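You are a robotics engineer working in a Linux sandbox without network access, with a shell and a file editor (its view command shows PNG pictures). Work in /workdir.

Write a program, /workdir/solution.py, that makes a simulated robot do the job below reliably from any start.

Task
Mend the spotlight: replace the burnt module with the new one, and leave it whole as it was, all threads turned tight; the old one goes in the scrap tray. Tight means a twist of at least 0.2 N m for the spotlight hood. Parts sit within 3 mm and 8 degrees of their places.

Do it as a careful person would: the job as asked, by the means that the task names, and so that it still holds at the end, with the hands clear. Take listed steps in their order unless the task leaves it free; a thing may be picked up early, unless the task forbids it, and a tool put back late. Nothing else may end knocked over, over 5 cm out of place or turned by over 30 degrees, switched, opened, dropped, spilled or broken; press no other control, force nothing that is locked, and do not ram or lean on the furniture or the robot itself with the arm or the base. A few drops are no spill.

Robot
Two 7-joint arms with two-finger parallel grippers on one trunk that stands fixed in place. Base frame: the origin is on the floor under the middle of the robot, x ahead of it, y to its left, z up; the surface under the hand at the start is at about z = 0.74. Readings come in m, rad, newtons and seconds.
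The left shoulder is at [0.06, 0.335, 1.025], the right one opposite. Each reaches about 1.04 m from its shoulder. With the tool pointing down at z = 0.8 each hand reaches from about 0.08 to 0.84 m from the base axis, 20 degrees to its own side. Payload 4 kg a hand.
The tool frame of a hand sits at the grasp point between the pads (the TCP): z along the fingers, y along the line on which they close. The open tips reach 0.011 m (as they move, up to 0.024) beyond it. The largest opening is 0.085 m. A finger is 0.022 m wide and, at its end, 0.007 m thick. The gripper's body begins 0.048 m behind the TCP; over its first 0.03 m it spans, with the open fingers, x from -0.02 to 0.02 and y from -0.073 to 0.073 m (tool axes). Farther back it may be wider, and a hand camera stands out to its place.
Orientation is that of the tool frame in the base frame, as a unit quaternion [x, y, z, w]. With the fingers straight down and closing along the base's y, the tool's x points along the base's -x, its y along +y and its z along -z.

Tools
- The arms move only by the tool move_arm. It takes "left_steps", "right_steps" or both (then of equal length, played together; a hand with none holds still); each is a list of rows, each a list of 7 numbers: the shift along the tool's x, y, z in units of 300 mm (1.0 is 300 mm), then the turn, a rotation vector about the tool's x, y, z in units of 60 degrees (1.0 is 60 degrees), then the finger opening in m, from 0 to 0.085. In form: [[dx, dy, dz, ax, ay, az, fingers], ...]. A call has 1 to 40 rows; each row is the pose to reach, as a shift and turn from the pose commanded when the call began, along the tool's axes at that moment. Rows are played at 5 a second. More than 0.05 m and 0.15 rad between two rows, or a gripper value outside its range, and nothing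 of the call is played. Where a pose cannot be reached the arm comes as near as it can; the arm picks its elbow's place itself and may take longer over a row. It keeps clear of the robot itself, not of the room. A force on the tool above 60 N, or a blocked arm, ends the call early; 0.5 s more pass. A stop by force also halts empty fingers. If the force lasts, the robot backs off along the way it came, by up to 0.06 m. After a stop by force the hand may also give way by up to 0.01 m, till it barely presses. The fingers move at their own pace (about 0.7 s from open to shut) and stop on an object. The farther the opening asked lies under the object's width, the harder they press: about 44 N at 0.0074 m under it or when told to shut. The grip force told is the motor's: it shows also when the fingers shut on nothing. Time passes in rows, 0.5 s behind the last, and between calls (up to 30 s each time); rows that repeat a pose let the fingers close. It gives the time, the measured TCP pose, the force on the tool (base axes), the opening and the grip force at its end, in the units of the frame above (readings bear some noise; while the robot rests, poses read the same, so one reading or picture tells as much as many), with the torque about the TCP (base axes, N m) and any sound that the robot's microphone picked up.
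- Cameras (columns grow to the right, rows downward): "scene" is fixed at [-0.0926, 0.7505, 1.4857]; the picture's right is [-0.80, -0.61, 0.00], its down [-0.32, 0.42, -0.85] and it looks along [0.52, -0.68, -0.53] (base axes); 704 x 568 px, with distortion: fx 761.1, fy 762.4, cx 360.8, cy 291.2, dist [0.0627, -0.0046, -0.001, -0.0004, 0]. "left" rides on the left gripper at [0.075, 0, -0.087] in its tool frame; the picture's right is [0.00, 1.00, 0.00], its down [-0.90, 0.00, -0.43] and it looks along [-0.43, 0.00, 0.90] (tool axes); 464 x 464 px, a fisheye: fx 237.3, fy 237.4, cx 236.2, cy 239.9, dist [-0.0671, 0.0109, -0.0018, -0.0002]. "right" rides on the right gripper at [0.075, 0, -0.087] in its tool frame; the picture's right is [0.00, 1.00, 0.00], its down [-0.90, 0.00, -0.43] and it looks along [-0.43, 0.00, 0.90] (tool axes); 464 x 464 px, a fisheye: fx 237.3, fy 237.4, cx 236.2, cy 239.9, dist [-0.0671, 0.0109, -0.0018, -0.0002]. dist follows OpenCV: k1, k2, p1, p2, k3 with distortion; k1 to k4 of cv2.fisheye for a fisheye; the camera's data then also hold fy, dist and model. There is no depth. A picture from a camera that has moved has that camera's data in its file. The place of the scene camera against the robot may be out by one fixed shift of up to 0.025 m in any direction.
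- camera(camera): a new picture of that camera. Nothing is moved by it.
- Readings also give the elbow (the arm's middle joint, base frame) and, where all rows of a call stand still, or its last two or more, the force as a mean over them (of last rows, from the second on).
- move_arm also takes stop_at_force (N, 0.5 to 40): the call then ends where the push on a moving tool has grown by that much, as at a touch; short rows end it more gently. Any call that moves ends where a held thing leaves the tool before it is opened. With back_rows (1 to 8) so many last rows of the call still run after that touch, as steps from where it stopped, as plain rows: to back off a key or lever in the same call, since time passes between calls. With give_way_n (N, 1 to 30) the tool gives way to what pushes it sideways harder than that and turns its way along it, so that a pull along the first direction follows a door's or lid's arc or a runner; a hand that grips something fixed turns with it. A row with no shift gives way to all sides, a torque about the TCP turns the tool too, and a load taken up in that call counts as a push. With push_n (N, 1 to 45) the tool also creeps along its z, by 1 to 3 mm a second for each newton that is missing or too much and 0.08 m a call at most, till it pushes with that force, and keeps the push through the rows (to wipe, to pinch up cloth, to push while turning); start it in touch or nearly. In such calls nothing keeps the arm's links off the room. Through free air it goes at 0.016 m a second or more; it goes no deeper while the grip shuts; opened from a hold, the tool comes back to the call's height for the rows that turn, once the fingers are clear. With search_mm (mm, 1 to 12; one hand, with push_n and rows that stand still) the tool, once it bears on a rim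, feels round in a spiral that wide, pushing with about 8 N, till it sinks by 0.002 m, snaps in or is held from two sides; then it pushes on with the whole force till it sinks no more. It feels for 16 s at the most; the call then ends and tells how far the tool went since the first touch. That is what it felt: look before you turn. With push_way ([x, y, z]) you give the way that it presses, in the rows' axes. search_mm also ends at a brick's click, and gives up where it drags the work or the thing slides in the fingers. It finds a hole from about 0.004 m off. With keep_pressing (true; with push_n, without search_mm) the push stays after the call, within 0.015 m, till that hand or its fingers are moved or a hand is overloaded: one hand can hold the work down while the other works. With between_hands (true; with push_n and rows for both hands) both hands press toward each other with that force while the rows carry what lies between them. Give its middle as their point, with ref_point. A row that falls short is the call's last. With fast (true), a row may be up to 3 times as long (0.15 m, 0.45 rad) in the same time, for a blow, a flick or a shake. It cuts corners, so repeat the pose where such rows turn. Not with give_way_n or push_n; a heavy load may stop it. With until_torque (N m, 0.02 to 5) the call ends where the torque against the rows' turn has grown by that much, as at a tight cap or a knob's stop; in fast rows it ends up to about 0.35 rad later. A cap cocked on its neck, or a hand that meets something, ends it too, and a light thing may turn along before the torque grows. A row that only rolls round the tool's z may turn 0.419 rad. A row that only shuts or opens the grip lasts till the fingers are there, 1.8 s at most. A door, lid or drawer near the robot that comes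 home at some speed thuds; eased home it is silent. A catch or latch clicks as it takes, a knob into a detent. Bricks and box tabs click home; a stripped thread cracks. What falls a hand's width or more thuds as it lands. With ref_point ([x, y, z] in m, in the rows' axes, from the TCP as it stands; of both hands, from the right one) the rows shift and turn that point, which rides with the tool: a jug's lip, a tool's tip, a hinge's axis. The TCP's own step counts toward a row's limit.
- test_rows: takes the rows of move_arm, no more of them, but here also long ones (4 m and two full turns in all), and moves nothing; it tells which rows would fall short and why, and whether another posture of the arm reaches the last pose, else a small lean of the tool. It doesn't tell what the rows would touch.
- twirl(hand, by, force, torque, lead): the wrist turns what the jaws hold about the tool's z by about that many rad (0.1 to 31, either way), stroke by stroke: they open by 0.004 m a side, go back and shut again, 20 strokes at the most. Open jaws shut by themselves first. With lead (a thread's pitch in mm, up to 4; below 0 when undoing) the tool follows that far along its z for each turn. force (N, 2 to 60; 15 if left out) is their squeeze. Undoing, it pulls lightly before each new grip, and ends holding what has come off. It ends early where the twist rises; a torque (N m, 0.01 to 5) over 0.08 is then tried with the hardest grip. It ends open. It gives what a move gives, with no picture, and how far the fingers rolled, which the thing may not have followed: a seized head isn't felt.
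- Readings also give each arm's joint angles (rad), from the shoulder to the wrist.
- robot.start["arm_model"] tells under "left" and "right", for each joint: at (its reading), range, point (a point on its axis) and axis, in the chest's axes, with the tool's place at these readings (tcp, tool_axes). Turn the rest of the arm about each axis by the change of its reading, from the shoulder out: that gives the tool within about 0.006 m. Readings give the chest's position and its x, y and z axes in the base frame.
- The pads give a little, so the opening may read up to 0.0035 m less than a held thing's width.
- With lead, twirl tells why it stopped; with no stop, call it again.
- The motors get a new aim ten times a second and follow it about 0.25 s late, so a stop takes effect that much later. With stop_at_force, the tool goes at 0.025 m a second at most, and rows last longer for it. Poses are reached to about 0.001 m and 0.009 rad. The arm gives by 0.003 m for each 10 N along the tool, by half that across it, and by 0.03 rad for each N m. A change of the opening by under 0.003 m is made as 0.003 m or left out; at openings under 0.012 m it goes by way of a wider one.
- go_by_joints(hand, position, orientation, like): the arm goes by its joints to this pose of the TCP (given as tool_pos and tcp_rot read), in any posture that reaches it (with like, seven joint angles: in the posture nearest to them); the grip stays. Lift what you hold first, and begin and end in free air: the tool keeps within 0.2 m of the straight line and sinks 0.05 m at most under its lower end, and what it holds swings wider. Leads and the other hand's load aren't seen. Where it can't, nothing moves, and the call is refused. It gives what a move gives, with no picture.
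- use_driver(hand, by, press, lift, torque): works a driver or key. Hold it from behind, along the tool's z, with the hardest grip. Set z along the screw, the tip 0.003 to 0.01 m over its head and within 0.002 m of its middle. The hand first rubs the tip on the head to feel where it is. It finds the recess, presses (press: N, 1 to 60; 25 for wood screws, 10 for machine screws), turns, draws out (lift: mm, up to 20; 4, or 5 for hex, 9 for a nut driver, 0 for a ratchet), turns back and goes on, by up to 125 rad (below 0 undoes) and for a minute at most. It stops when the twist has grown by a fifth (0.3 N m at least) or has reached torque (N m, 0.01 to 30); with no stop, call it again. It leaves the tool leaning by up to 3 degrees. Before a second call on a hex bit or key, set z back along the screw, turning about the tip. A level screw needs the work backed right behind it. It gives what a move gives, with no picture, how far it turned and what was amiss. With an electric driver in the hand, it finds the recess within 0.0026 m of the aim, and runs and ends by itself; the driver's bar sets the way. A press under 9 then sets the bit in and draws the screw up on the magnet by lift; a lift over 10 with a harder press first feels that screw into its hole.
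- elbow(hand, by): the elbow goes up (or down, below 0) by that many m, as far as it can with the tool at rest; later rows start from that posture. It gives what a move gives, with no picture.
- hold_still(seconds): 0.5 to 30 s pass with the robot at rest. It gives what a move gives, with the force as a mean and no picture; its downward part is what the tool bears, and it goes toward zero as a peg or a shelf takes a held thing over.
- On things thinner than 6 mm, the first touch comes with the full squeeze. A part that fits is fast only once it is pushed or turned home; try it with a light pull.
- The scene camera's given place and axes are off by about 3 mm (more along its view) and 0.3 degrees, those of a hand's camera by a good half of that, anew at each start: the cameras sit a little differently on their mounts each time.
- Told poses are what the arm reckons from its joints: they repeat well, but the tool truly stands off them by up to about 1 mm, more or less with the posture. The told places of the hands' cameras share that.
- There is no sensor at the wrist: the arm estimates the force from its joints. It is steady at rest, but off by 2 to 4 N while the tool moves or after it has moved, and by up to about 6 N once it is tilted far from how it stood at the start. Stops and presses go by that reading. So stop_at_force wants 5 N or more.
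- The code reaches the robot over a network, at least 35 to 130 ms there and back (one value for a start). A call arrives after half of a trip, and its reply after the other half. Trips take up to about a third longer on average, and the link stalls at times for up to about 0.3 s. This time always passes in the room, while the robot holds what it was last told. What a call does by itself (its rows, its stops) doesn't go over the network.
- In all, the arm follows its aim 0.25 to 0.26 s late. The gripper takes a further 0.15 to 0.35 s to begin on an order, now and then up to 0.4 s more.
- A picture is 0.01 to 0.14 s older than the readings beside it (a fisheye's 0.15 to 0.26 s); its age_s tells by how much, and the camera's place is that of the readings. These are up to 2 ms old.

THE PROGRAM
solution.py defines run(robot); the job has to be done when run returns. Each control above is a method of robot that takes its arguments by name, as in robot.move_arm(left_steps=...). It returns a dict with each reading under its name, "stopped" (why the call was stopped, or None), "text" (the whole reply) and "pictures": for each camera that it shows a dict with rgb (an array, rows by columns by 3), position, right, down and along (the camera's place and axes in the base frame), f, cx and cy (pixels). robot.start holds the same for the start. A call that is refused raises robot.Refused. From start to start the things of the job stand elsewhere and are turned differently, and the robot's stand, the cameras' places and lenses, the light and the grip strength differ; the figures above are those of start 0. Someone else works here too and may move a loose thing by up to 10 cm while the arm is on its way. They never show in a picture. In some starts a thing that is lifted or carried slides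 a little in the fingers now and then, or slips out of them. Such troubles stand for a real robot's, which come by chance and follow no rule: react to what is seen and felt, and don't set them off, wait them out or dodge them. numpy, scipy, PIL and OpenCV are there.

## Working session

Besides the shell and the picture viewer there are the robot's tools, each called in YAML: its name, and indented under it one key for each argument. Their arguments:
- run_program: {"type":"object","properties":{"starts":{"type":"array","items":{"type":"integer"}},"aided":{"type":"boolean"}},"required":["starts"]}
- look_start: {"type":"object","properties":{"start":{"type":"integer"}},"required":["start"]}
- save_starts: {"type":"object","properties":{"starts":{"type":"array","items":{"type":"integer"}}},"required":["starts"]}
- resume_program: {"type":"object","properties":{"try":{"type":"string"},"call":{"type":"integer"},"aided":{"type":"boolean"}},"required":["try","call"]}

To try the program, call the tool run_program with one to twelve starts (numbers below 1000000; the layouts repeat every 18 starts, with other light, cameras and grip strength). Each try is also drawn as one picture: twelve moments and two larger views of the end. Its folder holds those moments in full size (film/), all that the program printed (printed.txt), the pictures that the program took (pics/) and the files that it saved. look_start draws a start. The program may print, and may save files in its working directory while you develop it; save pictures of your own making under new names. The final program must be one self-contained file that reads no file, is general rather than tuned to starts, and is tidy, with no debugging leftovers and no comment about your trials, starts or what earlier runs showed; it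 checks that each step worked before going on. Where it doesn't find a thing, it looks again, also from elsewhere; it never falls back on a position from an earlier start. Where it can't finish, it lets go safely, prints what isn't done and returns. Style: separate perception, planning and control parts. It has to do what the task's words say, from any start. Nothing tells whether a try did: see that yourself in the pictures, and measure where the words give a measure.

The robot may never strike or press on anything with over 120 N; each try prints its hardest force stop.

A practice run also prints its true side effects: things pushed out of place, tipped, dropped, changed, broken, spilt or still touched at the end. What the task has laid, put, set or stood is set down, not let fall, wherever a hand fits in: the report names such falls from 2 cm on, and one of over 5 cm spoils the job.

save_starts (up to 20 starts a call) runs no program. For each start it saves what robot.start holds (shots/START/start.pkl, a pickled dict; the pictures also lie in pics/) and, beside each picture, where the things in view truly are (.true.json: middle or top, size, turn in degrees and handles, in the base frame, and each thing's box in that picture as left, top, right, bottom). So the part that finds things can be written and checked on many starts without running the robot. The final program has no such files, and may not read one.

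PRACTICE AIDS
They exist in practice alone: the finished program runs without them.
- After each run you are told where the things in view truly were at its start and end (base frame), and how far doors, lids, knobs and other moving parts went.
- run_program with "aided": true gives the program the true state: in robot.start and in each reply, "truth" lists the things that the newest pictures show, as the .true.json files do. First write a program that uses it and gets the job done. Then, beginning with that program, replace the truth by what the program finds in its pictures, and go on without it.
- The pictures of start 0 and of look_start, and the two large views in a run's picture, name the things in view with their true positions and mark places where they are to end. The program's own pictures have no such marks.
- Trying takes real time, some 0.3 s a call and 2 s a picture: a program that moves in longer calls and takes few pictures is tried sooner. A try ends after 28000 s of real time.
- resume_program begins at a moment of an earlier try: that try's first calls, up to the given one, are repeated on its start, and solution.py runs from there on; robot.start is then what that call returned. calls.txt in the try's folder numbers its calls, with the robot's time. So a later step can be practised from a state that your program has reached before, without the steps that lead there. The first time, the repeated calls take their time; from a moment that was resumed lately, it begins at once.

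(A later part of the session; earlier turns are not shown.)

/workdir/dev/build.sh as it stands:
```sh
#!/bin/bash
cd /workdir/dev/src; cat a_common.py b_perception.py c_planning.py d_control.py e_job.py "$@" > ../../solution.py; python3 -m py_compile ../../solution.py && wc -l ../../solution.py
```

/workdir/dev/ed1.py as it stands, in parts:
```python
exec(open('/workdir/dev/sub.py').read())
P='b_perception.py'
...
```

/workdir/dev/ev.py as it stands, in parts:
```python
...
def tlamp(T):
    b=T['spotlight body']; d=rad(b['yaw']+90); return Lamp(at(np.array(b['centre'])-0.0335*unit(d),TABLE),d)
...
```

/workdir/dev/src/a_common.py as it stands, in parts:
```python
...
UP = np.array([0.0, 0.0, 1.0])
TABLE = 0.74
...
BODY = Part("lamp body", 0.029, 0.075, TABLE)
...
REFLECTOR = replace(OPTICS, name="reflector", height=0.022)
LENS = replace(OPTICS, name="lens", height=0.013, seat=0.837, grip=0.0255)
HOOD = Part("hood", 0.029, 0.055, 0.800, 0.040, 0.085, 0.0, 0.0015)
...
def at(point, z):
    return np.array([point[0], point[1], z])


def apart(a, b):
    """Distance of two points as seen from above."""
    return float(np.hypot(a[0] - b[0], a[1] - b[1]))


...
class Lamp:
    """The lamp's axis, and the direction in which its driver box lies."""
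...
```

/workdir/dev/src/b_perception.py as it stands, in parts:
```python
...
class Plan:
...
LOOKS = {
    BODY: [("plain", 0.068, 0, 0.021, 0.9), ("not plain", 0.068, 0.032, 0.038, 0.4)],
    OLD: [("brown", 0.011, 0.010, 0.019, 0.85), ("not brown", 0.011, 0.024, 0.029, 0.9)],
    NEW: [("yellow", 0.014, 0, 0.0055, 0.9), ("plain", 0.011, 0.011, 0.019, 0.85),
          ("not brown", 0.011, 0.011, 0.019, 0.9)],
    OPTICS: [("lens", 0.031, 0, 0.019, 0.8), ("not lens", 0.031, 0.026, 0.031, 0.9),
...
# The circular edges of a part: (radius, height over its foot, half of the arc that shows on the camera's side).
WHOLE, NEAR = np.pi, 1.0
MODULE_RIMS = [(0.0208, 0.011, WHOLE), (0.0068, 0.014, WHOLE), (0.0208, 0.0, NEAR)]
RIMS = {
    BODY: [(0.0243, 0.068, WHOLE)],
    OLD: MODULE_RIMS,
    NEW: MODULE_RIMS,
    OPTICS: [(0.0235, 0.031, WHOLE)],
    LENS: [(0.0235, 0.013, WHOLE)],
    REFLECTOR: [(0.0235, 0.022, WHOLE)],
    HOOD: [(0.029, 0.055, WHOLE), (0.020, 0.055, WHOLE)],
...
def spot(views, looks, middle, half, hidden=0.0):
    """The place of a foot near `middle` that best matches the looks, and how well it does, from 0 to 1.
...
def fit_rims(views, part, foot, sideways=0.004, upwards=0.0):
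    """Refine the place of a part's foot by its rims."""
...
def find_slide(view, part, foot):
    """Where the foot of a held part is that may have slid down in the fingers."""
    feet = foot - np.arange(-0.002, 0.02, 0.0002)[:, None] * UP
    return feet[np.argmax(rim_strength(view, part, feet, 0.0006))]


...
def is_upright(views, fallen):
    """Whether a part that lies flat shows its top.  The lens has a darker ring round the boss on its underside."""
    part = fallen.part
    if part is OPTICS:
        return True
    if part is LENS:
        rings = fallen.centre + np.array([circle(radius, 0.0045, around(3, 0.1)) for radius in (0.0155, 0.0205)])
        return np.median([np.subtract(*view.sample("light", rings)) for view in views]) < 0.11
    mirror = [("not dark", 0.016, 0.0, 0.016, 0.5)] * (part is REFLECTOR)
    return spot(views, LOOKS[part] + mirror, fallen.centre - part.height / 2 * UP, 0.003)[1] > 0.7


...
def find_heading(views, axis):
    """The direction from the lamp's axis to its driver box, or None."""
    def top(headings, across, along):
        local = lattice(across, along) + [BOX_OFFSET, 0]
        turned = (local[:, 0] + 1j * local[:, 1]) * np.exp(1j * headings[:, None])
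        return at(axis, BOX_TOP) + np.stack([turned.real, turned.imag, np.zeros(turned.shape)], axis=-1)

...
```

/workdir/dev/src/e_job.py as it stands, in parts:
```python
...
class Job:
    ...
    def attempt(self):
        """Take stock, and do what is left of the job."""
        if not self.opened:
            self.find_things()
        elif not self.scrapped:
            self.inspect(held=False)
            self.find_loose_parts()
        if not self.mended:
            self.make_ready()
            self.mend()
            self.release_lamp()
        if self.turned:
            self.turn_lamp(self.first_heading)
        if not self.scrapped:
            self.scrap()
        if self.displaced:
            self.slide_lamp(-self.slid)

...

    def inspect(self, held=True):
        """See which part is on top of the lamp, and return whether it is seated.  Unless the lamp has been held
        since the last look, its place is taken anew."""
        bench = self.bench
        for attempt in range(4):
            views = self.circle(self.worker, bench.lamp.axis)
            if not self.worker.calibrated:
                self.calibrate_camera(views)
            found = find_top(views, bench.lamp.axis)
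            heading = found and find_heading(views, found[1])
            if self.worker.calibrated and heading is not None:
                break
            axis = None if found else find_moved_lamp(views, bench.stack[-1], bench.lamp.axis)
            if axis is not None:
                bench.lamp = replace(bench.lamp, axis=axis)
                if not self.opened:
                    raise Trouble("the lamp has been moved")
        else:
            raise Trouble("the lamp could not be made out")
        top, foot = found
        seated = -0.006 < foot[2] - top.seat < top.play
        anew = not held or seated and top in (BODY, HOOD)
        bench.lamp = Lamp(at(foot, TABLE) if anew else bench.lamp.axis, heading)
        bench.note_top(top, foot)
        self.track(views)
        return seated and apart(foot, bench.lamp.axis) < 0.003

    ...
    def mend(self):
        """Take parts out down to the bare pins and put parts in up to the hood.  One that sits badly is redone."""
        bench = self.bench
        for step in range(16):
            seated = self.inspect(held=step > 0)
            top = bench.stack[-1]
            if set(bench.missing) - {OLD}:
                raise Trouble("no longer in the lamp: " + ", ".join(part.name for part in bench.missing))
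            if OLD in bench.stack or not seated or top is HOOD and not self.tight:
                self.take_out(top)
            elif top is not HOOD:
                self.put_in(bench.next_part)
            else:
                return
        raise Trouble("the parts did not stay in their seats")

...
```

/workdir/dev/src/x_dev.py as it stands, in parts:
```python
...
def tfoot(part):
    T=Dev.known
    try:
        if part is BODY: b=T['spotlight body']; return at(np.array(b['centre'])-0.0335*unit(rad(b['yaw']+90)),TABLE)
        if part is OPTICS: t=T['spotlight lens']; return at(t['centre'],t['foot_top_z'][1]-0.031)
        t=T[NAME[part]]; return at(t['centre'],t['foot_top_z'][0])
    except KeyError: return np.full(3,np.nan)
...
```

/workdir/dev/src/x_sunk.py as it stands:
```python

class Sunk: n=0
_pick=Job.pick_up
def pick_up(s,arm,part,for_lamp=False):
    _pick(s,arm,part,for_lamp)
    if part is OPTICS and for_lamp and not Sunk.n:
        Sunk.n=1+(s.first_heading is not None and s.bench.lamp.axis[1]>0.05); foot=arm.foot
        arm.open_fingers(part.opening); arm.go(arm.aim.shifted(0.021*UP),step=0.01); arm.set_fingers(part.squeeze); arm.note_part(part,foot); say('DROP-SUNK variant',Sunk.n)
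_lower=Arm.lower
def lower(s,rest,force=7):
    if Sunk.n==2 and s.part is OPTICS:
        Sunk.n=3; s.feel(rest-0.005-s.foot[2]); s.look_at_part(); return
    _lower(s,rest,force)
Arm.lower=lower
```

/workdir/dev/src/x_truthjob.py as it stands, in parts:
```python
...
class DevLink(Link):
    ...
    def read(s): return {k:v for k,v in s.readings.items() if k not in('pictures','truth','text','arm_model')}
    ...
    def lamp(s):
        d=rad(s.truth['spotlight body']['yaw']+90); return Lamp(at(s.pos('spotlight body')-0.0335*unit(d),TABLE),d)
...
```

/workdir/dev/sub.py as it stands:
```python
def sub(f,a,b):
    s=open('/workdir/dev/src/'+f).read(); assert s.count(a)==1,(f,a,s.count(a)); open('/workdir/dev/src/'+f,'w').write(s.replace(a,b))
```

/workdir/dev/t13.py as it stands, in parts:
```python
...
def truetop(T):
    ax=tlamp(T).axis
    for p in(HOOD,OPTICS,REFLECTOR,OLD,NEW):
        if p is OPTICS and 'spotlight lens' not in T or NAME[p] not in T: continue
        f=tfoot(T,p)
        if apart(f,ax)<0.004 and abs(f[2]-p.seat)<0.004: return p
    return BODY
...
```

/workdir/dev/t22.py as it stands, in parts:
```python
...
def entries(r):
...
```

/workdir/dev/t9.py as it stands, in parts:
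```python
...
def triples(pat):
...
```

```bash
cd /workdir && for s in 47 92; do grep "DROP\|TROUBLE\|inspect\|take_out\|put_in\|tip \|examine" runs/030_start$s/dev.txt | sed 's/np.float64//g; s/array//g; s/  */ /g' | grep -v "TROUBLE in \(put_in\|take_out\)" | cut -c1-110; echo; done;  awk '/DROP-SUNK/,/inspect/' runs/030_start92/dev.txt | cut -c1-200
```

```text
 70 #28 -> inspect hood True dz 0.0 err [0.4 0.2 0. ] off axis [0. 0.] axis [0.7114 0.1002] hd 20.2 21.0
 97 #40 -> inspect hood True dz 0.2 err [ 0.1 -0.6 0.2] off axis [0. 0.] axis [0.7121 0.1014] hd -53.5 -54.0
 120 #51 -> inspect hood True dz 0.2 err [-0. -0.5 0.2] off axis [0. 0.] axis [0.713 0.1005] hd -53.2 -53.0
 120 #51 take_out hood
 243 #99 TROUBLE in carry the hood slipped in the fingers
 273 #113 -> inspect lens and reflector True dz 0.0 err [-0.5 -0.9 0. ] off axis [0. 0.] axis [0.7135 0.1011] 
 318 #136 -> examine new module [0.5475 0.065 0.7485] tilt 0 true None None
 329 #142 -> examine hood [0.5225 0.2995 0.771 ] tilt 180 true None None
 329 #142 tip ('hood', ([0.5225, 0.2995, 0.771 ]), ([-0., -0., -1.]))
 348 #148 TROUBLE in carry the hood slipped in the fingers
 348 #148 TROUBLE in tip the hood slipped in the fingers
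 348 #148 TROUBLE in stand_up the hood slipped in the fingers
 348 #148 TROUBLE in find_loose_parts the hood slipped in the fingers
 368 #158 -> inspect lens and reflector True dz 0.0 err [ 0.4 -0.2 0. ] off axis [0. 0.] axis [0.7134 0.1008] 
 413 #181 -> examine new module [0.5475 0.065 0.748 ] tilt 0 true [0.547, 0.065, 0.747] 0
 425 #187 -> examine hood [0.4995 0.246 0.7715] tilt 180 true [0.499, 0.247, 0.767] 180
 425 #187 tip ('hood', ([0.4995, 0.246 , 0.7715]), ([-0., -0., -1.]))
 443 #193 TROUBLE in carry the hood slipped in the fingers
 443 #193 TROUBLE in tip the hood slipped in the fingers
 443 #193 TROUBLE in stand_up the hood slipped in the fingers
 443 #193 TROUBLE in find_loose_parts the hood slipped in the fingers
 463 #203 -> inspect lens and reflector True dz 0.2 err [ 0.8 -0. 0.2] off axis [0. 0.] axis [0.7138 0.101 ] h
 509 #226 -> examine new module [0.5475 0.065 0.748 ] tilt 0 true None None
 520 #232 -> examine hood [0.4545 0.1995 0.772 ] tilt 180 true None None
 520 #232 tip ('hood', ([0.4545, 0.1995, 0.772 ]), ([-0., -0., -1.]))
 563 #249 -> examine hood [0.4258 0.1855 0.77 ] tilt 91 true [0.425, 0.186, 0.769] 90
 563 #249 tip ('hood', ([0.4258, 0.1855, 0.77 ]), ([-0.1544, -0.9877, 0.0256]))
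 608 #267 -> examine hood [0.4406 0.1924 0.7695] tilt 0 true [0.441, 0.193, 0.767] 0
 634 #276 -> inspect lens and reflector True dz 0.2 err [ 0.6 -0. 0.2] off axis [0. 0.] axis [0.7136 0.101 ] h
 657 #287 -> inspect lens and reflector True dz 0.0 err [0.3 0.2 0. ] off axis [0. 0.] axis [0.7143 0.1002] hd
 657 #287 take_out lens and reflector
 678 #296 TROUBLE in set_down the reflector is no longer under the lens
 720 #318 -> inspect burnt module True dz 0.0 err [-0. -0.4 0. ] off axis [0. 0.] axis [0.714 0.1006] hd -53.2
 767 #341 -> examine lens [0.621 0.1405 0.7485] tilt 0 true [0.621, 0.14, 0.746] 0
 781 #347 -> examine new module [0.5475 0.065 0.748 ] tilt 0 true [0.547, 0.065, 0.747] 0
 794 #353 -> examine hood [0.4405 0.1925 0.7685] tilt 0 true [0.441, 0.193, 0.767] 0
 807 #359 -> examine reflector [0.6745 0.1205 0.762 ] tilt 89 true [0.674, 0.121, 0.764] 90
 807 #359 tip ('reflector', ([0.6745, 0.1205, 0.762 ]), ([ 0.8715, -0.4903, 0.0099]))
 828 #365 TROUBLE in carry the reflector slipped in the fingers
 828 #365 TROUBLE in tip the reflector slipped in the fingers
 828 #365 TROUBLE in stand_up the reflector slipped in the fingers
 828 #365 TROUBLE in find_loose_parts the reflector slipped in the fingers
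 846 #375 -> inspect burnt module True dz 0.2 err [ 0.2 -0.4 0.2] off axis [0. 0.] axis [0.7142 0.1006] hd -53
 892 #398 -> examine lens [0.621 0.1405 0.749 ] tilt 0 true [0.621, 0.14, 0.746] 0
 908 #404 -> examine new module [0.5475 0.065 0.748 ] tilt 0 true [0.547, 0.065, 0.747] 0
 921 #410 -> examine hood [0.441 0.1925 0.769 ] tilt 0 true [0.441, 0.193, 0.767] 0
 932 #416 -> examine reflector [0.4795 0.246 0.7515] tilt 0 true [0.48, 0.246, 0.751] 0
1050 #474 -> inspect burnt module True dz 0.2 err [ 0.1 -0.4 0.2] off axis [0. 0.] axis [0.7141 0.1006] hd -53
1076 #486 -> inspect burnt module True dz 0.6 err [ 0.1 -0. 0.6] off axis [0. 0.] axis [0.7141 0.101 ] hd -53.
1076 #486 take_out burnt module
1117 #503 -> inspect lamp body True dz 0.0 err [ 0.6 -0.4 0. ] off axis [0. 0.] axis [0.7145 0.1004] hd -53.5 
1117 #503 put_in new module
1160 #530 -> inspect new module True dz 0.6 err [ 0.2 -0.5 0.6] off axis [-0.3 0.1] axis [0.7145 0.1004] hd -5
1160 #530 put_in reflector
1199 #554 -> inspect reflector True dz -0.8 err [ 0.5 -0.8 -0.8] off axis [-0. -0.2] axis [0.7145 0.1004] hd -
1199 #554 put_in lens
1235 #576 -> inspect lens and reflector True dz 0.2 err [-0. 0.3 0.2] off axis [-0.5 -1.1] axis [0.7145 0.1004
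1235 #576 put_in hood
1252 #586 TROUBLE in carry the hood slipped in the fingers
1280 #600 -> inspect lens and reflector True dz 0.2 err [ 0.3 -0.1 0.2] off axis [0. 0.] axis [0.7133 0.0979] 
1326 #623 -> examine burnt module [0.4265 0.079 0.745 ] tilt 0 true [0.426, 0.079, 0.747] 0
1337 #629 -> examine hood [0.5325 0.205 0.769 ] tilt 0 true [0.533, 0.206, 0.767] 0
1355 #637 -> inspect lens and reflector True dz 0.4 err [ 0.2 -0.1 0.4] off axis [0. 0.] axis [0.7132 0.0979] 
1378 #648 -> inspect lens and reflector True dz 0.0 err [-0.3 -0.2 0. ] off axis [0. 0.] axis [0.7137 0.0958] 
1378 #648 put_in hood
1548 #718 -> inspect hood True dz 0.0 err [-0.3 0.1 0. ] off axis [0. 0.] axis [0.7147 0.0961] hd -53.0 -53.0
1581 #734 -> inspect hood True dz 0.0 err [-0.2 -0.2 0. ] off axis [0. 0.] axis [0.7148 0.0958] hd 15.2 16.0

 23 #12 -> inspect hood True dz 0.0 err [-0.5 0. 0. ] off axis [0. 0.] axis [ 0.6515 -0.041 ] hd 43.8 44.0
 49 #24 -> inspect hood True dz 0.0 err [-0.6 -0.5 0. ] off axis [0. 0.] axis [ 0.6514 -0.0405] hd 58.2 58.0
 72 #35 -> inspect hood True dz -0.2 err [ 0.1 -0.7 -0.2] off axis [0. 0.] axis [ 0.6511 -0.0407] hd 58.0 58.0
 72 #35 take_out hood
 198 #87 -> inspect lens and reflector True dz 0.0 err [-0.4 0.1 0. ] off axis [-0.5 0.8] axis [ 0.6511 -0.040
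 198 #87 take_out lens and reflector
 232 #104 -> inspect burnt module True dz 0.2 err [-0.6 -0.1 0.2] off axis [-0.6 0.5] axis [ 0.6511 -0.0407] h
 232 #104 take_out burnt module
 266 #121 -> inspect lamp body True dz 0.0 err [-0.2 0.3 0. ] off axis [0. 0.] axis [ 0.6501 -0.0402] hd 58.0 
 266 #121 put_in new module
 309 #148 -> inspect new module True dz 0.8 err [ 0. -0.5 0.8] off axis [-0. 0.6] axis [ 0.6501 -0.0402] hd 58
 309 #148 put_in lens and reflector
 350 #173 -> inspect lens and reflector True dz 0.0 err [-0.4 0. 0. ] off axis [-0.4 1.2] axis [ 0.6501 -0.040
 350 #173 put_in hood
 539 #255 -> inspect hood True dz 0.2 err [-0.9 -0.1 0.2] off axis [0. 0.] axis [ 0.6491 -0.0381] hd 58.0 58.0
 571 #271 -> inspect hood True dz 0.0 err [-0.5 -0. 0. ] off axis [0. 0.] axis [ 0.6485 -0.038 ] hd 44.5 44.0
```

```bash
cd /workdir && echo "Job.pick_up=pick_up" >> dev/src/x_sunk.py && sed -i 's/Sunk.n=1+(s.first_heading is not None and s.bench.lamp.axis\[1\]>0.05)/Sunk.n=1+(abs(s.bench.lamp.axis[1]+0.04)>0.005)/' dev/src/x_sunk.py && dev/build.sh x_dev.py x_sunk.py
```

```text
1853 ../../solution.py
```

run_program:
  starts: [63,92]
  aided: true

```text
start 63: the program ran to its end; ended at 1093 s after 539 calls; force stops 0; side effects: none; picture: runs/031_start63/film.png
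truly, at the start (base frame, m): spotlight body middle [0.682, -0.108, 0.777], turned -101.0 degrees; module middle [0.569, -0.371, 0.747], turned -38.0 degrees; spotlight lens middle [0.649, -0.102, 0.844], turned -101.0 degrees; spotlight hood middle [0.649, -0.102, 0.827], turned -101.0 degrees; scrap tray top [0.587, 0.169, 0.744], turned -85.0 degrees; scrap tray middle [0.587, 0.169, 0.756], turned -85.0 degrees
truly, at the end (base frame, m): spotlight body middle [0.679, -0.103, 0.777], turned -100.0 degrees; spotlight lens middle [0.647, -0.098, 0.844], turned -76.0 degrees; spotlight hood middle [0.646, -0.097, 0.828], turned 16.0 degrees; burnt module middle [0.583, 0.165, 0.751], turned -31.0 degrees; scrap tray top [0.587, 0.169, 0.744], turned -85.0 degrees; scrap tray middle [0.587, 0.169, 0.756], turned -85.0 degrees
Interrupted: no longer in the lamp: reflector.
Interrupted: the lamp did not turn with its hood.
The spotlight is mended, and the burnt module is in the scrap tray.

start 92: the program ran to its end; ended at 1000 s after 477 calls; force stops 0; side effects: none; picture: runs/031_start92/film.png
truly, at the start (base frame, m): spotlight body middle [0.676, -0.018, 0.777], turned -46.0 degrees; module middle [0.624, -0.186, 0.747], turned -141.0 degrees; spotlight lens middle [0.652, -0.041, 0.844], turned -46.0 degrees; spotlight hood middle [0.652, -0.041, 0.827], turned -46.0 degrees; scrap tray top [0.859, 0.256, 0.744], turned -125.0 degrees
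truly, at the end (base frame, m): spotlight body middle [0.67, -0.013, 0.777], turned -46.0 degrees; spotlight lens middle [0.647, -0.035, 0.844], turned -72.0 degrees; spotlight hood middle [0.646, -0.037, 0.827], turned -44.0 degrees; burnt module middle [0.858, 0.256, 0.751], turned -78.0 degrees; scrap tray top [0.859, 0.256, 0.744], turned -125.0 degrees
Interrupted: the reflector is no longer under the lens.
Interrupted: the reflector slipped in the fingers.
The spotlight is mended, and the burnt module is in the scrap tray.
```

```bash
cd /workdir && for s in 63 92; do awk '/DROP-SUNK/,/put_in hood/' runs/031_start$s/dev.txt | grep "DROP\|TROUBLE\|inspect\|take_out\|put_in\|tip \|examine\|look_at" | sed 's/np.float64//g; s/array//g; s/  */ /g' | grep -v "TROUBLE in \(put_in\|take_out\)" | cut -c1-120 | head -30; echo; done
```

```text
 350 #163 DROP-SUNK variant 2
 354 #166 -> look_at_part lens and reflector foot [ 0.6476 -0.1008 0.822 ] err [-0.4 1.2 -0. ] in hand [ 2.2 0.6 43.5] t
 359 #171 -> look_at_part lens and reflector foot [ 0.6485 -0.1006 0.8147] err [-1.5 1.4 0.7] in hand [ 2.2 0.6 42.5] ti
 371 #179 -> inspect lens False dz -14.8 err [0.1 0.4 0.2] off axis [-4.6 2. ] axis [ 0.6487 -0.1016] hd 57.3 60.0
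 400 #192 -> inspect lens False dz -14.8 err [0.5 0.4 0.2] off axis [0. 0.] axis [ 0.6445 -0.0996] hd 57.8 60.0
 445 #215 -> examine burnt module [ 0.4555 -0.0545 0.7485] tilt 0 true [0.456, -0.055, 0.747] 0
 458 #221 -> examine hood [ 0.6055 -0.1915 0.7705] tilt 0 true [0.605, -0.192, 0.767] 0
 469 #227 -> examine reflector [ 0.5305 -0.117 0.753 ] tilt 0 true [0.531, -0.118, 0.751] 0
 508 #243 -> look_at_part reflector foot [ 0.5081 -0.1243 0.7397] err [-6.9 5.7 -0.3] in hand [ 9.5 -0.8 24. ] tilt 0
 522 #251 -> inspect lens False dz -15.0 err [0.1 0.6 0. ] off axis [0. 0.] axis [ 0.6441 -0.0994] hd 57.5 60.0
 545 #262 -> inspect lens False dz -14.8 err [-0.4 0.8 0.2] off axis [0. 0.] axis [ 0.6436 -0.0982] hd 56.3 58.0
 545 #262 take_out lens
 565 #271 -> look_at_part lens foot [ 0.711 -0.1742 0.7382] err [ 1. 0.8 -1.8] in hand [ 0.1 0. 27.1] tilt 0
 578 #279 -> inspect new module True dz 2.2 err [-0.6 0.7 2.2] off axis [ 2.7 -1.1] axis [ 0.6436 -0.0982] hd 58.0 58.0
 578 #279 put_in reflector
 597 #289 -> look_at_part reflector foot [ 0.6465 -0.1012 0.8279] err [ 0.5 -2.2 -14.1] in hand [ 3.2 -0. 37.8] tilt 0
 602 #294 -> look_at_part reflector foot [ 0.6444 -0.099 0.8135] err [ 0.4 -3. -13.5] in hand [ 3.2 -0. 37.6] tilt 0
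 614 #302 -> inspect reflector False dz -0.8 err [-0.2 1.3 1.2] off axis [1.2 6.5] axis [ 0.6436 -0.0982] hd 54.5 58.0
 614 #302 take_out reflector
 638 #312 -> look_at_part reflector foot [ 0.5166 -0.1303 0.7391] err [-0.4 0.7 -0.9] in hand [-0.1 -0. 22.7] tilt 5
 652 #320 -> inspect new module True dz 2.0 err [-0.4 0.3 2. ] off axis [ 2. -0.5] axis [ 0.6436 -0.0982] hd 57.5 58.0
 652 #320 put_in reflector
 670 #330 -> look_at_part reflector foot [ 0.6432 -0.0984 0.8418] err [-2.8 0.6 -0.2] in hand [ 2.8 -1. 23.7] tilt 0
 675 #334 -> look_at_part reflector foot [ 0.6445 -0.0984 0.8215] err [-2.5 0.6 0.5] in hand [ 2.8 -1. 22.9] tilt 0
 676 #336 -> look_at_part reflector foot [ 0.6448 -0.0981 0.8262] err [-2.2 0.9 -0.8] in hand [ 2.8 -1. 24.3] tilt 0
 680 #340 -> look_at_part reflector foot [ 0.6442 -0.0982 0.8187] err [-2.8 0.8 -0.3] in hand [ 2.8 -1. 23.9] tilt 0
 692 #348 -> inspect reflector True dz -1.4 err [-0.4 0.4 -1.4] off axis [2. 0.5] axis [ 0.6436 -0.0982] hd 57.5 58.0
 692 #348 put_in lens
 711 #358 -> look_at_part lens foot [ 0.6455 -0.0973 0.8604] err [ 0.5 -0.3 -0.6] in hand [-0.3 -0.1 25.9] tilt 0
 716 #362 -> look_at_part lens foot [ 0.6441 -0.0983 0.8408] err [ 0.1 -0.3 -0.2] in hand [-0.3 -0.1 25.7] tilt 0

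 336 #159 DROP-SUNK variant 1
 340 #162 -> look_at_part lens and reflector foot [ 0.6508 -0.0411 0.8214] err [ 0.8 -0.1 -0.6] in hand [-0.9 -0.2 44.2]
 344 #166 -> look_at_part lens and reflector foot [ 0.6508 -0.0404 0.8138] err [ 0.8 -0.4 -0.2] in hand [-0.9 -0.3 43.8]
 344 #166 TROUBLE in seat the reflector is no longer under the lens
 355 #172 -> look_at_part lens foot [ 0.6516 -0.1448 0.7583] err [0.6 0.2 0.3] in hand [-0.8 -0.3 26.2] tilt 0
 356 #174 -> look_at_part lens foot [ 0.6519 -0.1447 0.7581] err [0.9 0.3 0.1] in hand [-0.8 -0.3 26.4] tilt 0
 368 #179 -> look_at_part lens foot [ 0.5612 -0.1897 0.7399] err [ 0.2 -0.7 -0.1] in hand [-0.8 -0.3 30.4] tilt 0
 402 #196 -> inspect new module True dz 0.4 err [-0.5 -0.4 0.4] off axis [0. 0.] axis [ 0.6485 -0.0394] hd 58.0 58.0
 446 #219 -> examine lens [ 0.56 -0.1895 0.749 ] tilt 0 true [0.561, -0.189, 0.746] 0
 459 #225 -> examine burnt module [ 0.4855 -0.01 0.747 ] tilt 0 true [0.486, -0.01, 0.747] 0
 473 #231 -> examine reflector [ 0.694 -0.132 0.7515] tilt 180 true [0.695, -0.132, 0.751] 0
 485 #237 -> examine hood [ 0.56 -0.0855 0.7695] tilt 0 true [0.56, -0.085, 0.767] 0
 485 #237 tip ('reflector', ([ 0.694 , -0.132 , 0.7515]), ([-0., -0., -1.]))
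 508 #244 TROUBLE in carry the reflector slipped in the fingers
 508 #244 TROUBLE in tip the reflector slipped in the fingers
 508 #244 TROUBLE in stand_up the reflector slipped in the fingers
 508 #244 TROUBLE in find_loose_parts the reflector slipped in the fingers
 533 #255 -> inspect new module True dz 0.8 err [-0.2 -0.3 0.8] off axis [0. 0.] axis [ 0.6488 -0.0393] hd 58.0 58.0
 578 #278 -> examine lens [ 0.56 -0.1895 0.7495] tilt 0 true [0.561, -0.189, 0.746] 0
 592 #284 -> examine burnt module [ 0.485 -0.0105 0.747 ] tilt 0 true [0.486, -0.01, 0.747] 0
 606 #290 -> examine hood [ 0.56 -0.085 0.7695] tilt 0 true [0.56, -0.085, 0.767] 0
 618 #296 -> examine reflector [ 0.6575 -0.1515 0.752 ] tilt 0 true [0.658, -0.151, 0.751] 0
 638 #304 -> inspect new module True dz 0.6 err [-0.3 -0.5 0.6] off axis [0. 0.] axis [ 0.6487 -0.0395] hd 58.0 58.0
 660 #315 -> inspect new module True dz 0.4 err [0.1 0.2 0.4] off axis [0. 0.] axis [ 0.6481 -0.0388] hd 57.5 58.0
 660 #315 put_in reflector
 678 #325 -> look_at_part reflector foot [ 0.6481 -0.0372 0.8409] err [-0.9 0.8 -1.1] in hand [ 0.5 0.9 24.7] tilt 0
 682 #328 -> look_at_part reflector foot [ 0.6482 -0.0387 0.8176] err [-0.8 1.3 -1.4] in hand [ 0.5 0.9 24.9] tilt 0
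 694 #336 -> inspect reflector True dz -0.6 err [-0.3 -0.2 -0.6] off axis [-0.4 -0.4] axis [ 0.6481 -0.0388] hd 58.0 58.
 694 #336 put_in lens
 713 #346 -> look_at_part lens foot [ 0.6478 -0.0389 0.8596] err [-0.2 0.1 -0.4] in hand [ 0.7 0.3 26.7] tilt 0
```

```bash
cd /workdir && for r in 031_start63 031_start92 030_start47; do mkdir -p dev/keep/$r; cp -r runs/$r/{pics,log.pkl,calls.pkl,dev.txt} dev/keep/$r/; done; grep "reflector" runs/031_start63/dev.txt | grep sight | cut -c1-120; python3 dev/show.py dev/v24.png 4 1.6 "(130,130,340,340)" 031_start63:238-243 031_start63:284-294 031_start92:227-231; cat dev/show.py | head -20
```

```text
 335 #155       -> sight lens and reflector moved 0.6 [ 0.5299 -0.1163  0.74  ] err [-0.1 -0.3  0. ]
 342 #158       -> sight lens and reflector moved 0.9 [ 0.5291 -0.1158  0.74  ] err [-0.9  0.2  0. ]
 484 #232         -> sight reflector moved 1.4 [ 0.5298 -0.1182  0.74  ] err [-1.2 -0.2  0. ]
 494 #235         -> sight reflector moved 2.1 [ 0.5287 -0.1164  0.74  ] err [-2.3  1.6  0. ]
 582 #281       -> sight reflector moved 8.8 [ 0.5153 -0.1294  0.74  ] err [0.3 0.6 0. ]
 589 #284       -> sight reflector moved 2.5 [ 0.5156 -0.1319  0.74  ] err [ 0.6 -1.9  0. ]
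 656 #322       -> sight reflector moved 1.7 [ 0.5157 -0.1288  0.74  ] err [-1.3  0.2  0. ]
 662 #325       -> sight reflector moved 1.1 [ 0.516  -0.1277  0.74  ] err [-1.   1.3  0. ]
# usage: show.py out cols scale crop run:n,n,n ...
import sys,glob,os,pickle
from PIL import Image,ImageDraw
out,cols,scale,crop=sys.argv[1],int(sys.argv[2]),float(sys.argv[3]),eval(sys.argv[4])
ims=[]
for a in sys.argv[5:]:
    run,ns=a.split(':'); r='/workdir/runs/'+run
    L=pickle.load(open(r+'/log.pkl','rb'))
    F=sorted((x for x in glob.glob(r+'/pics/*.png') if not os.path.basename(x).startswith('000') and 'scene' not in x),key=lambda x:int(os.path.basename(x).split('_')[0]))
    for n in ns.split(','):
        if '-' in n: lo,hi=map(int,n.split('-'))
        else: lo=hi=int(n)
        for e,f in zip(L,F):
            if lo<=e['n']<=hi:
                m=Image.open(f).convert('RGB')
                if crop: m=m.crop(crop)
                m=m.resize((int(m.width*scale),int(m.height*scale)),Image.LANCZOS)
                ImageDraw.Draw(m).text((3,3),f"{run} #{e['n']} {e['cam'][0]} {'/'.join(e['tag'].split('/')[-2:])}",fill=(255,255,0)); ims.append(m)
w,h=ims[0].size; W=Image.new('RGB',(w*min(cols,len(ims)),h*((len(ims)+cols-1)//cols)))
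for i,m in enumerate(ims): W.paste(m,(w*(i%cols),h*(i//cols)))
```

View /workdir/dev/v24.png

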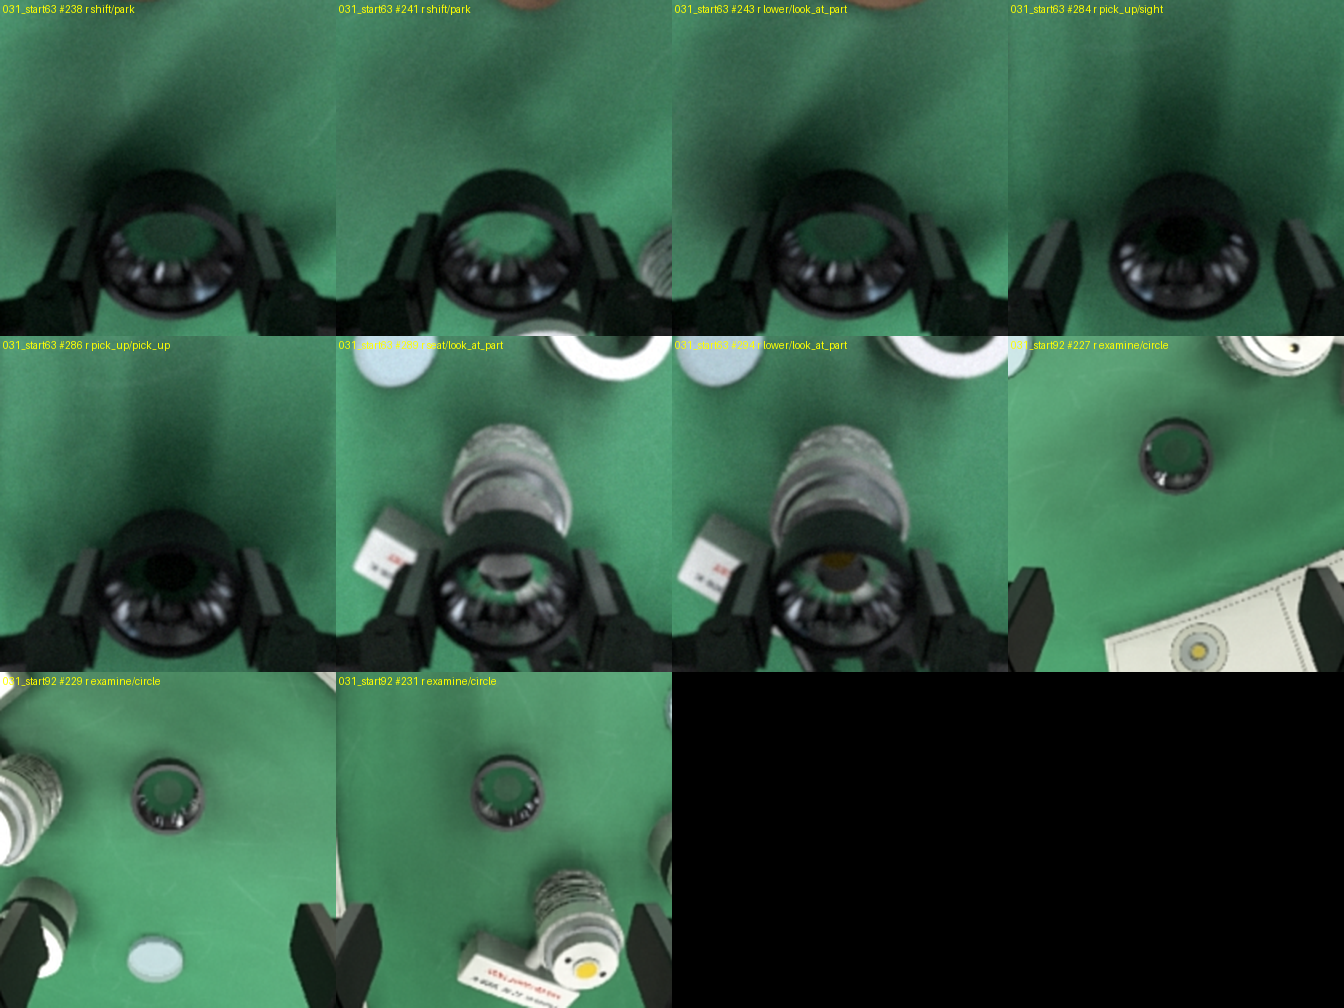

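```bash
cd /workdir && cat > dev/t26.py <<'E'
exec(open('/workdir/dev/t22.py').read().split("def work")[0])
OPTS={'old':[(0.0235,0.022,WHOLE)],'foot':[(0.0235,0.022,WHOLE),(0.0235,0,NEAR)]}
for r in (0.0195,0.020,0.0205,0.021): OPTS['in%g'%r]=[(0.0235,0.022,WHOLE),(r,0.022,WHOLE),(0.0235,0,NEAR)]
R=collections.defaultdict(list); U=[]; rng=np.random.default_rng(0)
for run in sorted(glob.glob('/workdir/dev/keep/*')):
    tri=[]
    for e,load in entries(run):
        T=e['known']; t=e['truth'].get('reflector'); l=T.get('spotlight lens')
        if not t or apart(t['centre'],l['centre'])<0.04 or apart(t['centre'],tcp(e))>0.03: continue
        if 'examine' in e['tag'] and (t['tilt']<5 or t['tilt']>175):
            v=V(load()); f=at(t['centre'],t['foot_top_z'][0])
            U.append((t['tilt'],run[-11:],e['n'],round(spot([v],[("not dark",0.016,0,0.016,1.0)],f,0.001)[1],2),round(spot([v],LOOKS[REFLECTOR],f,0.003)[1],2)))
        if t['tilt']>3 or not any(k in e['tag'] for k in('sight','look_at','pick_up','inspect')) or not np.any(e['off']): continue
        v=V(load()); f=tfoot(T,REFLECTOR); d=at(rng.uniform(-.003,.003,2),0)
        for k,o in OPTS.items():
            RIMS[REFLECTOR]=o
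            g=fit_rims([v],REFLECTOR,f+d,0.005); s=find_slide(v,REFLECTOR,g)
            R[k].append((1000*apart(g,f),1000*abs(s[2]-f[2])))
for k,v in R.items(): print(k,len(v),np.percentile(v,[50,90,100],axis=0).T.round(1).tolist())
print(*sorted(U),sep='\n')
E
python3 dev/t26.py
cat > dev/t27.py <<'E'
exec(open('/workdir/dev/t22.py').read().split("def work")[0])
OPTS={'top':[(0.0243,0.068,WHOLE)],'sh':[(0.029,0.060,1.6)],'both':[(0.0243,0.068,1.6),(0.029,0.060,1.6)],'both1':[(0.0243,0.068,WHOLE),(0.029,0.060,2.0)]}
def work(run):
    out=[];seen=collections.Counter(); rng=np.random.default_rng(1)
    for r,e,load in triples(run):
        T=e['known']
        if 'spotlight body' not in e['truth']: continue
        p=truetop(T); ax=tlamp(T).axis
        l=T.get('spotlight lens')
        if l and apart(l['centre'],ax)<0.008 and 0.82<l['centre'][2]<0.838 and p is not HOOD: p=LENS
        if seen[p]>=2 or apart(ax,tcp(e))>0.012 or p is HOOD: continue
        seen[p]+=1; vs=[V(x) for x in load()]; d=at(rng.uniform(-.005,.005,2),0)
        for k,o in OPTS.items():
            RIMS[BODY]=o; out.append((p.name,k,1000*apart(fit_rims(vs,BODY,ax+d,0.008),ax)))
    return out
from multiprocessing import Pool
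R=sum(Pool(2).map(work,sorted(glob.glob('/workdir/dev/keep/*'))),[])
for p in sorted({r[0] for r in R}): print(p,sum(r[0]==p for r in R)//len(OPTS),*[(k,np.percentile([r[2] for r in R if r[:2]==(p,k)],[50,90,100]).round(1).tolist()) for k in OPTS])
E
python3 dev/t27.py
```

```text
old 39 [[2.2, 5.0, 7.5], [0.2, 1.0, 2.8]]
foot 39 [[0.8, 1.7, 2.8], [0.8, 1.8, 2.2]]
in0.0195 39 [[0.9, 1.8, 2.5], [0.4, 2.2, 3.2]]
in0.02 39 [[1.0, 1.6, 2.8], [0.4, 1.2, 3.2]]
in0.0205 39 [[0.7, 1.3, 1.8], [0.2, 1.4, 2.2]]
in0.021 39 [[1.0, 1.8, 2.2], [0.2, 0.6, 1.4]]
(0, '028_start47', 262, 0.9, 0.99)
(0, '028_start47', 264, 0.96, 0.93)
(0, '028_start47', 266, 0.88, 0.79)
(0, '028_start47', 366, 0.94, 0.99)
(0, '028_start47', 368, 0.94, 0.92)
(0, '028_start47', 370, 0.87, 0.78)
(0, '028_start47', 458, 0.92, 0.99)
(0, '028_start47', 460, 0.93, 0.94)
(0, '028_start47', 462, 0.88, 0.8)
(0, '028_start47', 549, 0.87, 0.77)
(0, '028_start47', 551, 0.94, 0.96)
(0, '028_start47', 553, 0.89, 0.98)
(0, '028_start47', 647, 0.87, 0.98)
(0, '028_start47', 649, 0.97, 0.89)
(0, '028_start47', 651, 0.86, 0.78)
(0, '028_start47', 739, 0.92, 0.99)
(0, '028_start47', 741, 0.96, 0.95)
(0, '028_start47', 743, 0.89, 0.79)
(0, '028_start47', 831, 0.92, 0.98)
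(0, '028_start47', 833, 0.95, 0.94)
(0, '028_start47', 835, 0.87, 0.79)
(0, '028_start47', 928, 0.92, 0.99)
(0, '028_start47', 930, 0.96, 0.93)
(0, '028_start47', 932, 0.89, 0.79)
(0, '028_start47', 1020, 0.91, 0.99)
(0, '028_start47', 1022, 0.94, 0.95)
(0, '028_start47', 1024, 0.86, 0.8)
(0, '028_start47', 1124, 0.94, 0.99)
(0, '028_start47', 1126, 0.97, 0.92)
(0, '028_start47', 1128, 0.88, 0.78)
(0, '028_start47', 1210, 0.88, 0.77)
(0, '028_start47', 1212, 0.95, 0.93)
(0, '028_start47', 1214, 0.91, 0.98)
(0, '030_start47', 412, 0.91, 0.78)
(0, '030_start47', 414, 0.94, 0.99)
(0, '030_start47', 416, 0.93, 0.99)
(0, '031_start63', 223, 0.93, 0.9)
(0, '031_start63', 225, 0.94, 0.93)
(0, '031_start63', 227, 0.96, 0.97)
(0, '031_start92', 227, 0.91, 0.99)
(0, '031_start92', 229, 0.95, 0.86)
(0, '031_start92', 231, 0.95, 0.82)
(0, '031_start92', 292, 0.94, 0.85)
(0, '031_start92', 294, 0.95, 0.91)
(0, '031_start92', 296, 0.93, 0.99)
burnt module 11 ('top', [3.3, 5.1, 5.3]) ('sh', [0.5, 0.7, 0.9]) ('both', [0.5, 0.8, 0.9]) ('both1', [0.5, 0.8, 1.0])
lamp body 12 ('top', [0.7, 1.0, 1.1]) ('sh', [0.8, 0.9, 1.0]) ('both', [0.7, 1.1, 1.1]) ('both1', [0.7, 1.0, 1.1])
lens 4 ('top', [5.2, 5.5, 5.5]) ('sh', [0.4, 0.5, 0.5]) ('both', [0.5, 0.6, 0.6]) ('both1', [0.4, 0.5, 0.5])
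lens and reflector 20 ('top', [4.7, 5.3, 5.4]) ('sh', [0.5, 0.8, 1.0]) ('both', [0.5, 1.2, 2.2]) ('both1', [0.5, 1.2, 2.2])
new module 10 ('top', [0.8, 4.0, 4.0]) ('sh', [0.8, 1.1, 1.2]) ('both', [0.8, 1.1, 1.1]) ('both1', [0.8, 1.2, 2.0])
reflector 3 ('top', [4.3, 5.0, 5.2]) ('sh', [0.7, 0.7, 0.7]) ('both', [0.6, 0.7, 0.7]) ('both1', [0.7, 0.9, 0.9])
```

```bash
cd /workdir && python3 - <<'E'
exec(open('dev/sub.py').read())
sub('b_perception.py','''    BODY: [(0.0243, 0.068, WHOLE)],
''','''    BODY: [(0.029, 0.060, HALF)],
''')
sub('b_perception.py','WHOLE, NEAR = np.pi, 1.0','WHOLE, HALF, NEAR = np.pi, 1.6, 1.0')
sub('b_perception.py','REFLECTOR: [(0.0235, 0.022, WHOLE)],','REFLECTOR: [(0.0235, 0.022, WHOLE), (0.0207, 0.022, WHOLE), (0.0235, 0.0, NEAR)],')
sub('b_perception.py','''    mirror = [("not dark", 0.016, 0.0, 0.016, 0.5)] * (part is REFLECTOR)
    return spot(views, LOOKS[part] + mirror, fallen.centre - part.height / 2 * UP, 0.003)[1] > 0.7
''','''    looks = [("not dark", 0.016, 0.0, 0.016, 1.0)] if part is REFLECTOR else LOOKS[part]
    return spot(views, looks, fallen.centre - part.height / 2 * UP, 0.003)[1] > 0.7
''')
sub('b_perception.py','''    """Whether a part that lies flat shows its top.  The lens has a darker ring round the boss on its underside."""
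''','''    """Whether a part that lies flat shows its top.  The lens has a darker ring round the boss on its underside, and
    the reflector is black there."""
''')
sub('e_job.py','''    def inspect(self, held=True):
        """See which part is on top of the lamp, and return whether it is seated.  Unless the lamp has been held
        since the last look, its place is taken anew."""
''','''    def inspect(self):
        """See where the lamp stands and which part is on top of it.  Return whether that part is seated."""
''')
sub('e_job.py','''        anew = not held or seated and top in (BODY, HOOD)
        bench.lamp = Lamp(at(foot, TABLE) if anew else bench.lamp.axis, heading)
''','''        axis = at(foot, TABLE) if top is HOOD and seated else fit_rims(views, BODY, at(foot, TABLE), 0.008)
        bench.lamp = Lamp(axis, find_heading(views, axis) or heading)
''')
s=open('dev/src/e_job.py').read().replace('inspect(held=False)','inspect()').replace('inspect(held=step > 0)','inspect()')
open('dev/src/e_job.py','w').write(s)
E
grep -n "held=" dev/src/*.py; awk '/def inspect/,/def track/' dev/src/e_job.py
```

```text
dev/src/x_mix.py:10:        job.find_things(); job.holder.withdraw(); job.inspect(held=False)
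    def inspect(self):
        """See where the lamp stands and which part is on top of it.  Return whether that part is seated."""
        bench = self.bench
        for attempt in range(4):
            views = self.circle(self.worker, bench.lamp.axis)
            if not self.worker.calibrated:
                self.calibrate_camera(views)
            found = find_top(views, bench.lamp.axis)
            heading = found and find_heading(views, found[1])
            if self.worker.calibrated and heading is not None:
                break
            axis = None if found else find_moved_lamp(views, bench.stack[-1], bench.lamp.axis)
            if axis is not None:
                bench.lamp = replace(bench.lamp, axis=axis)
                if not self.opened:
                    raise Trouble("the lamp has been moved")
        else:
            raise Trouble("the lamp could not be made out")
        top, foot = found
        seated = -0.006 < foot[2] - top.seat < top.play
        axis = at(foot, TABLE) if top is HOOD and seated else fit_rims(views, BODY, at(foot, TABLE), 0.008)
        bench.lamp = Lamp(axis, find_heading(views, axis) or heading)
        bench.note_top(top, foot)
        self.track(views)
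        return seated and apart(foot, bench.lamp.axis) < 0.003

    def track(self, views):
```

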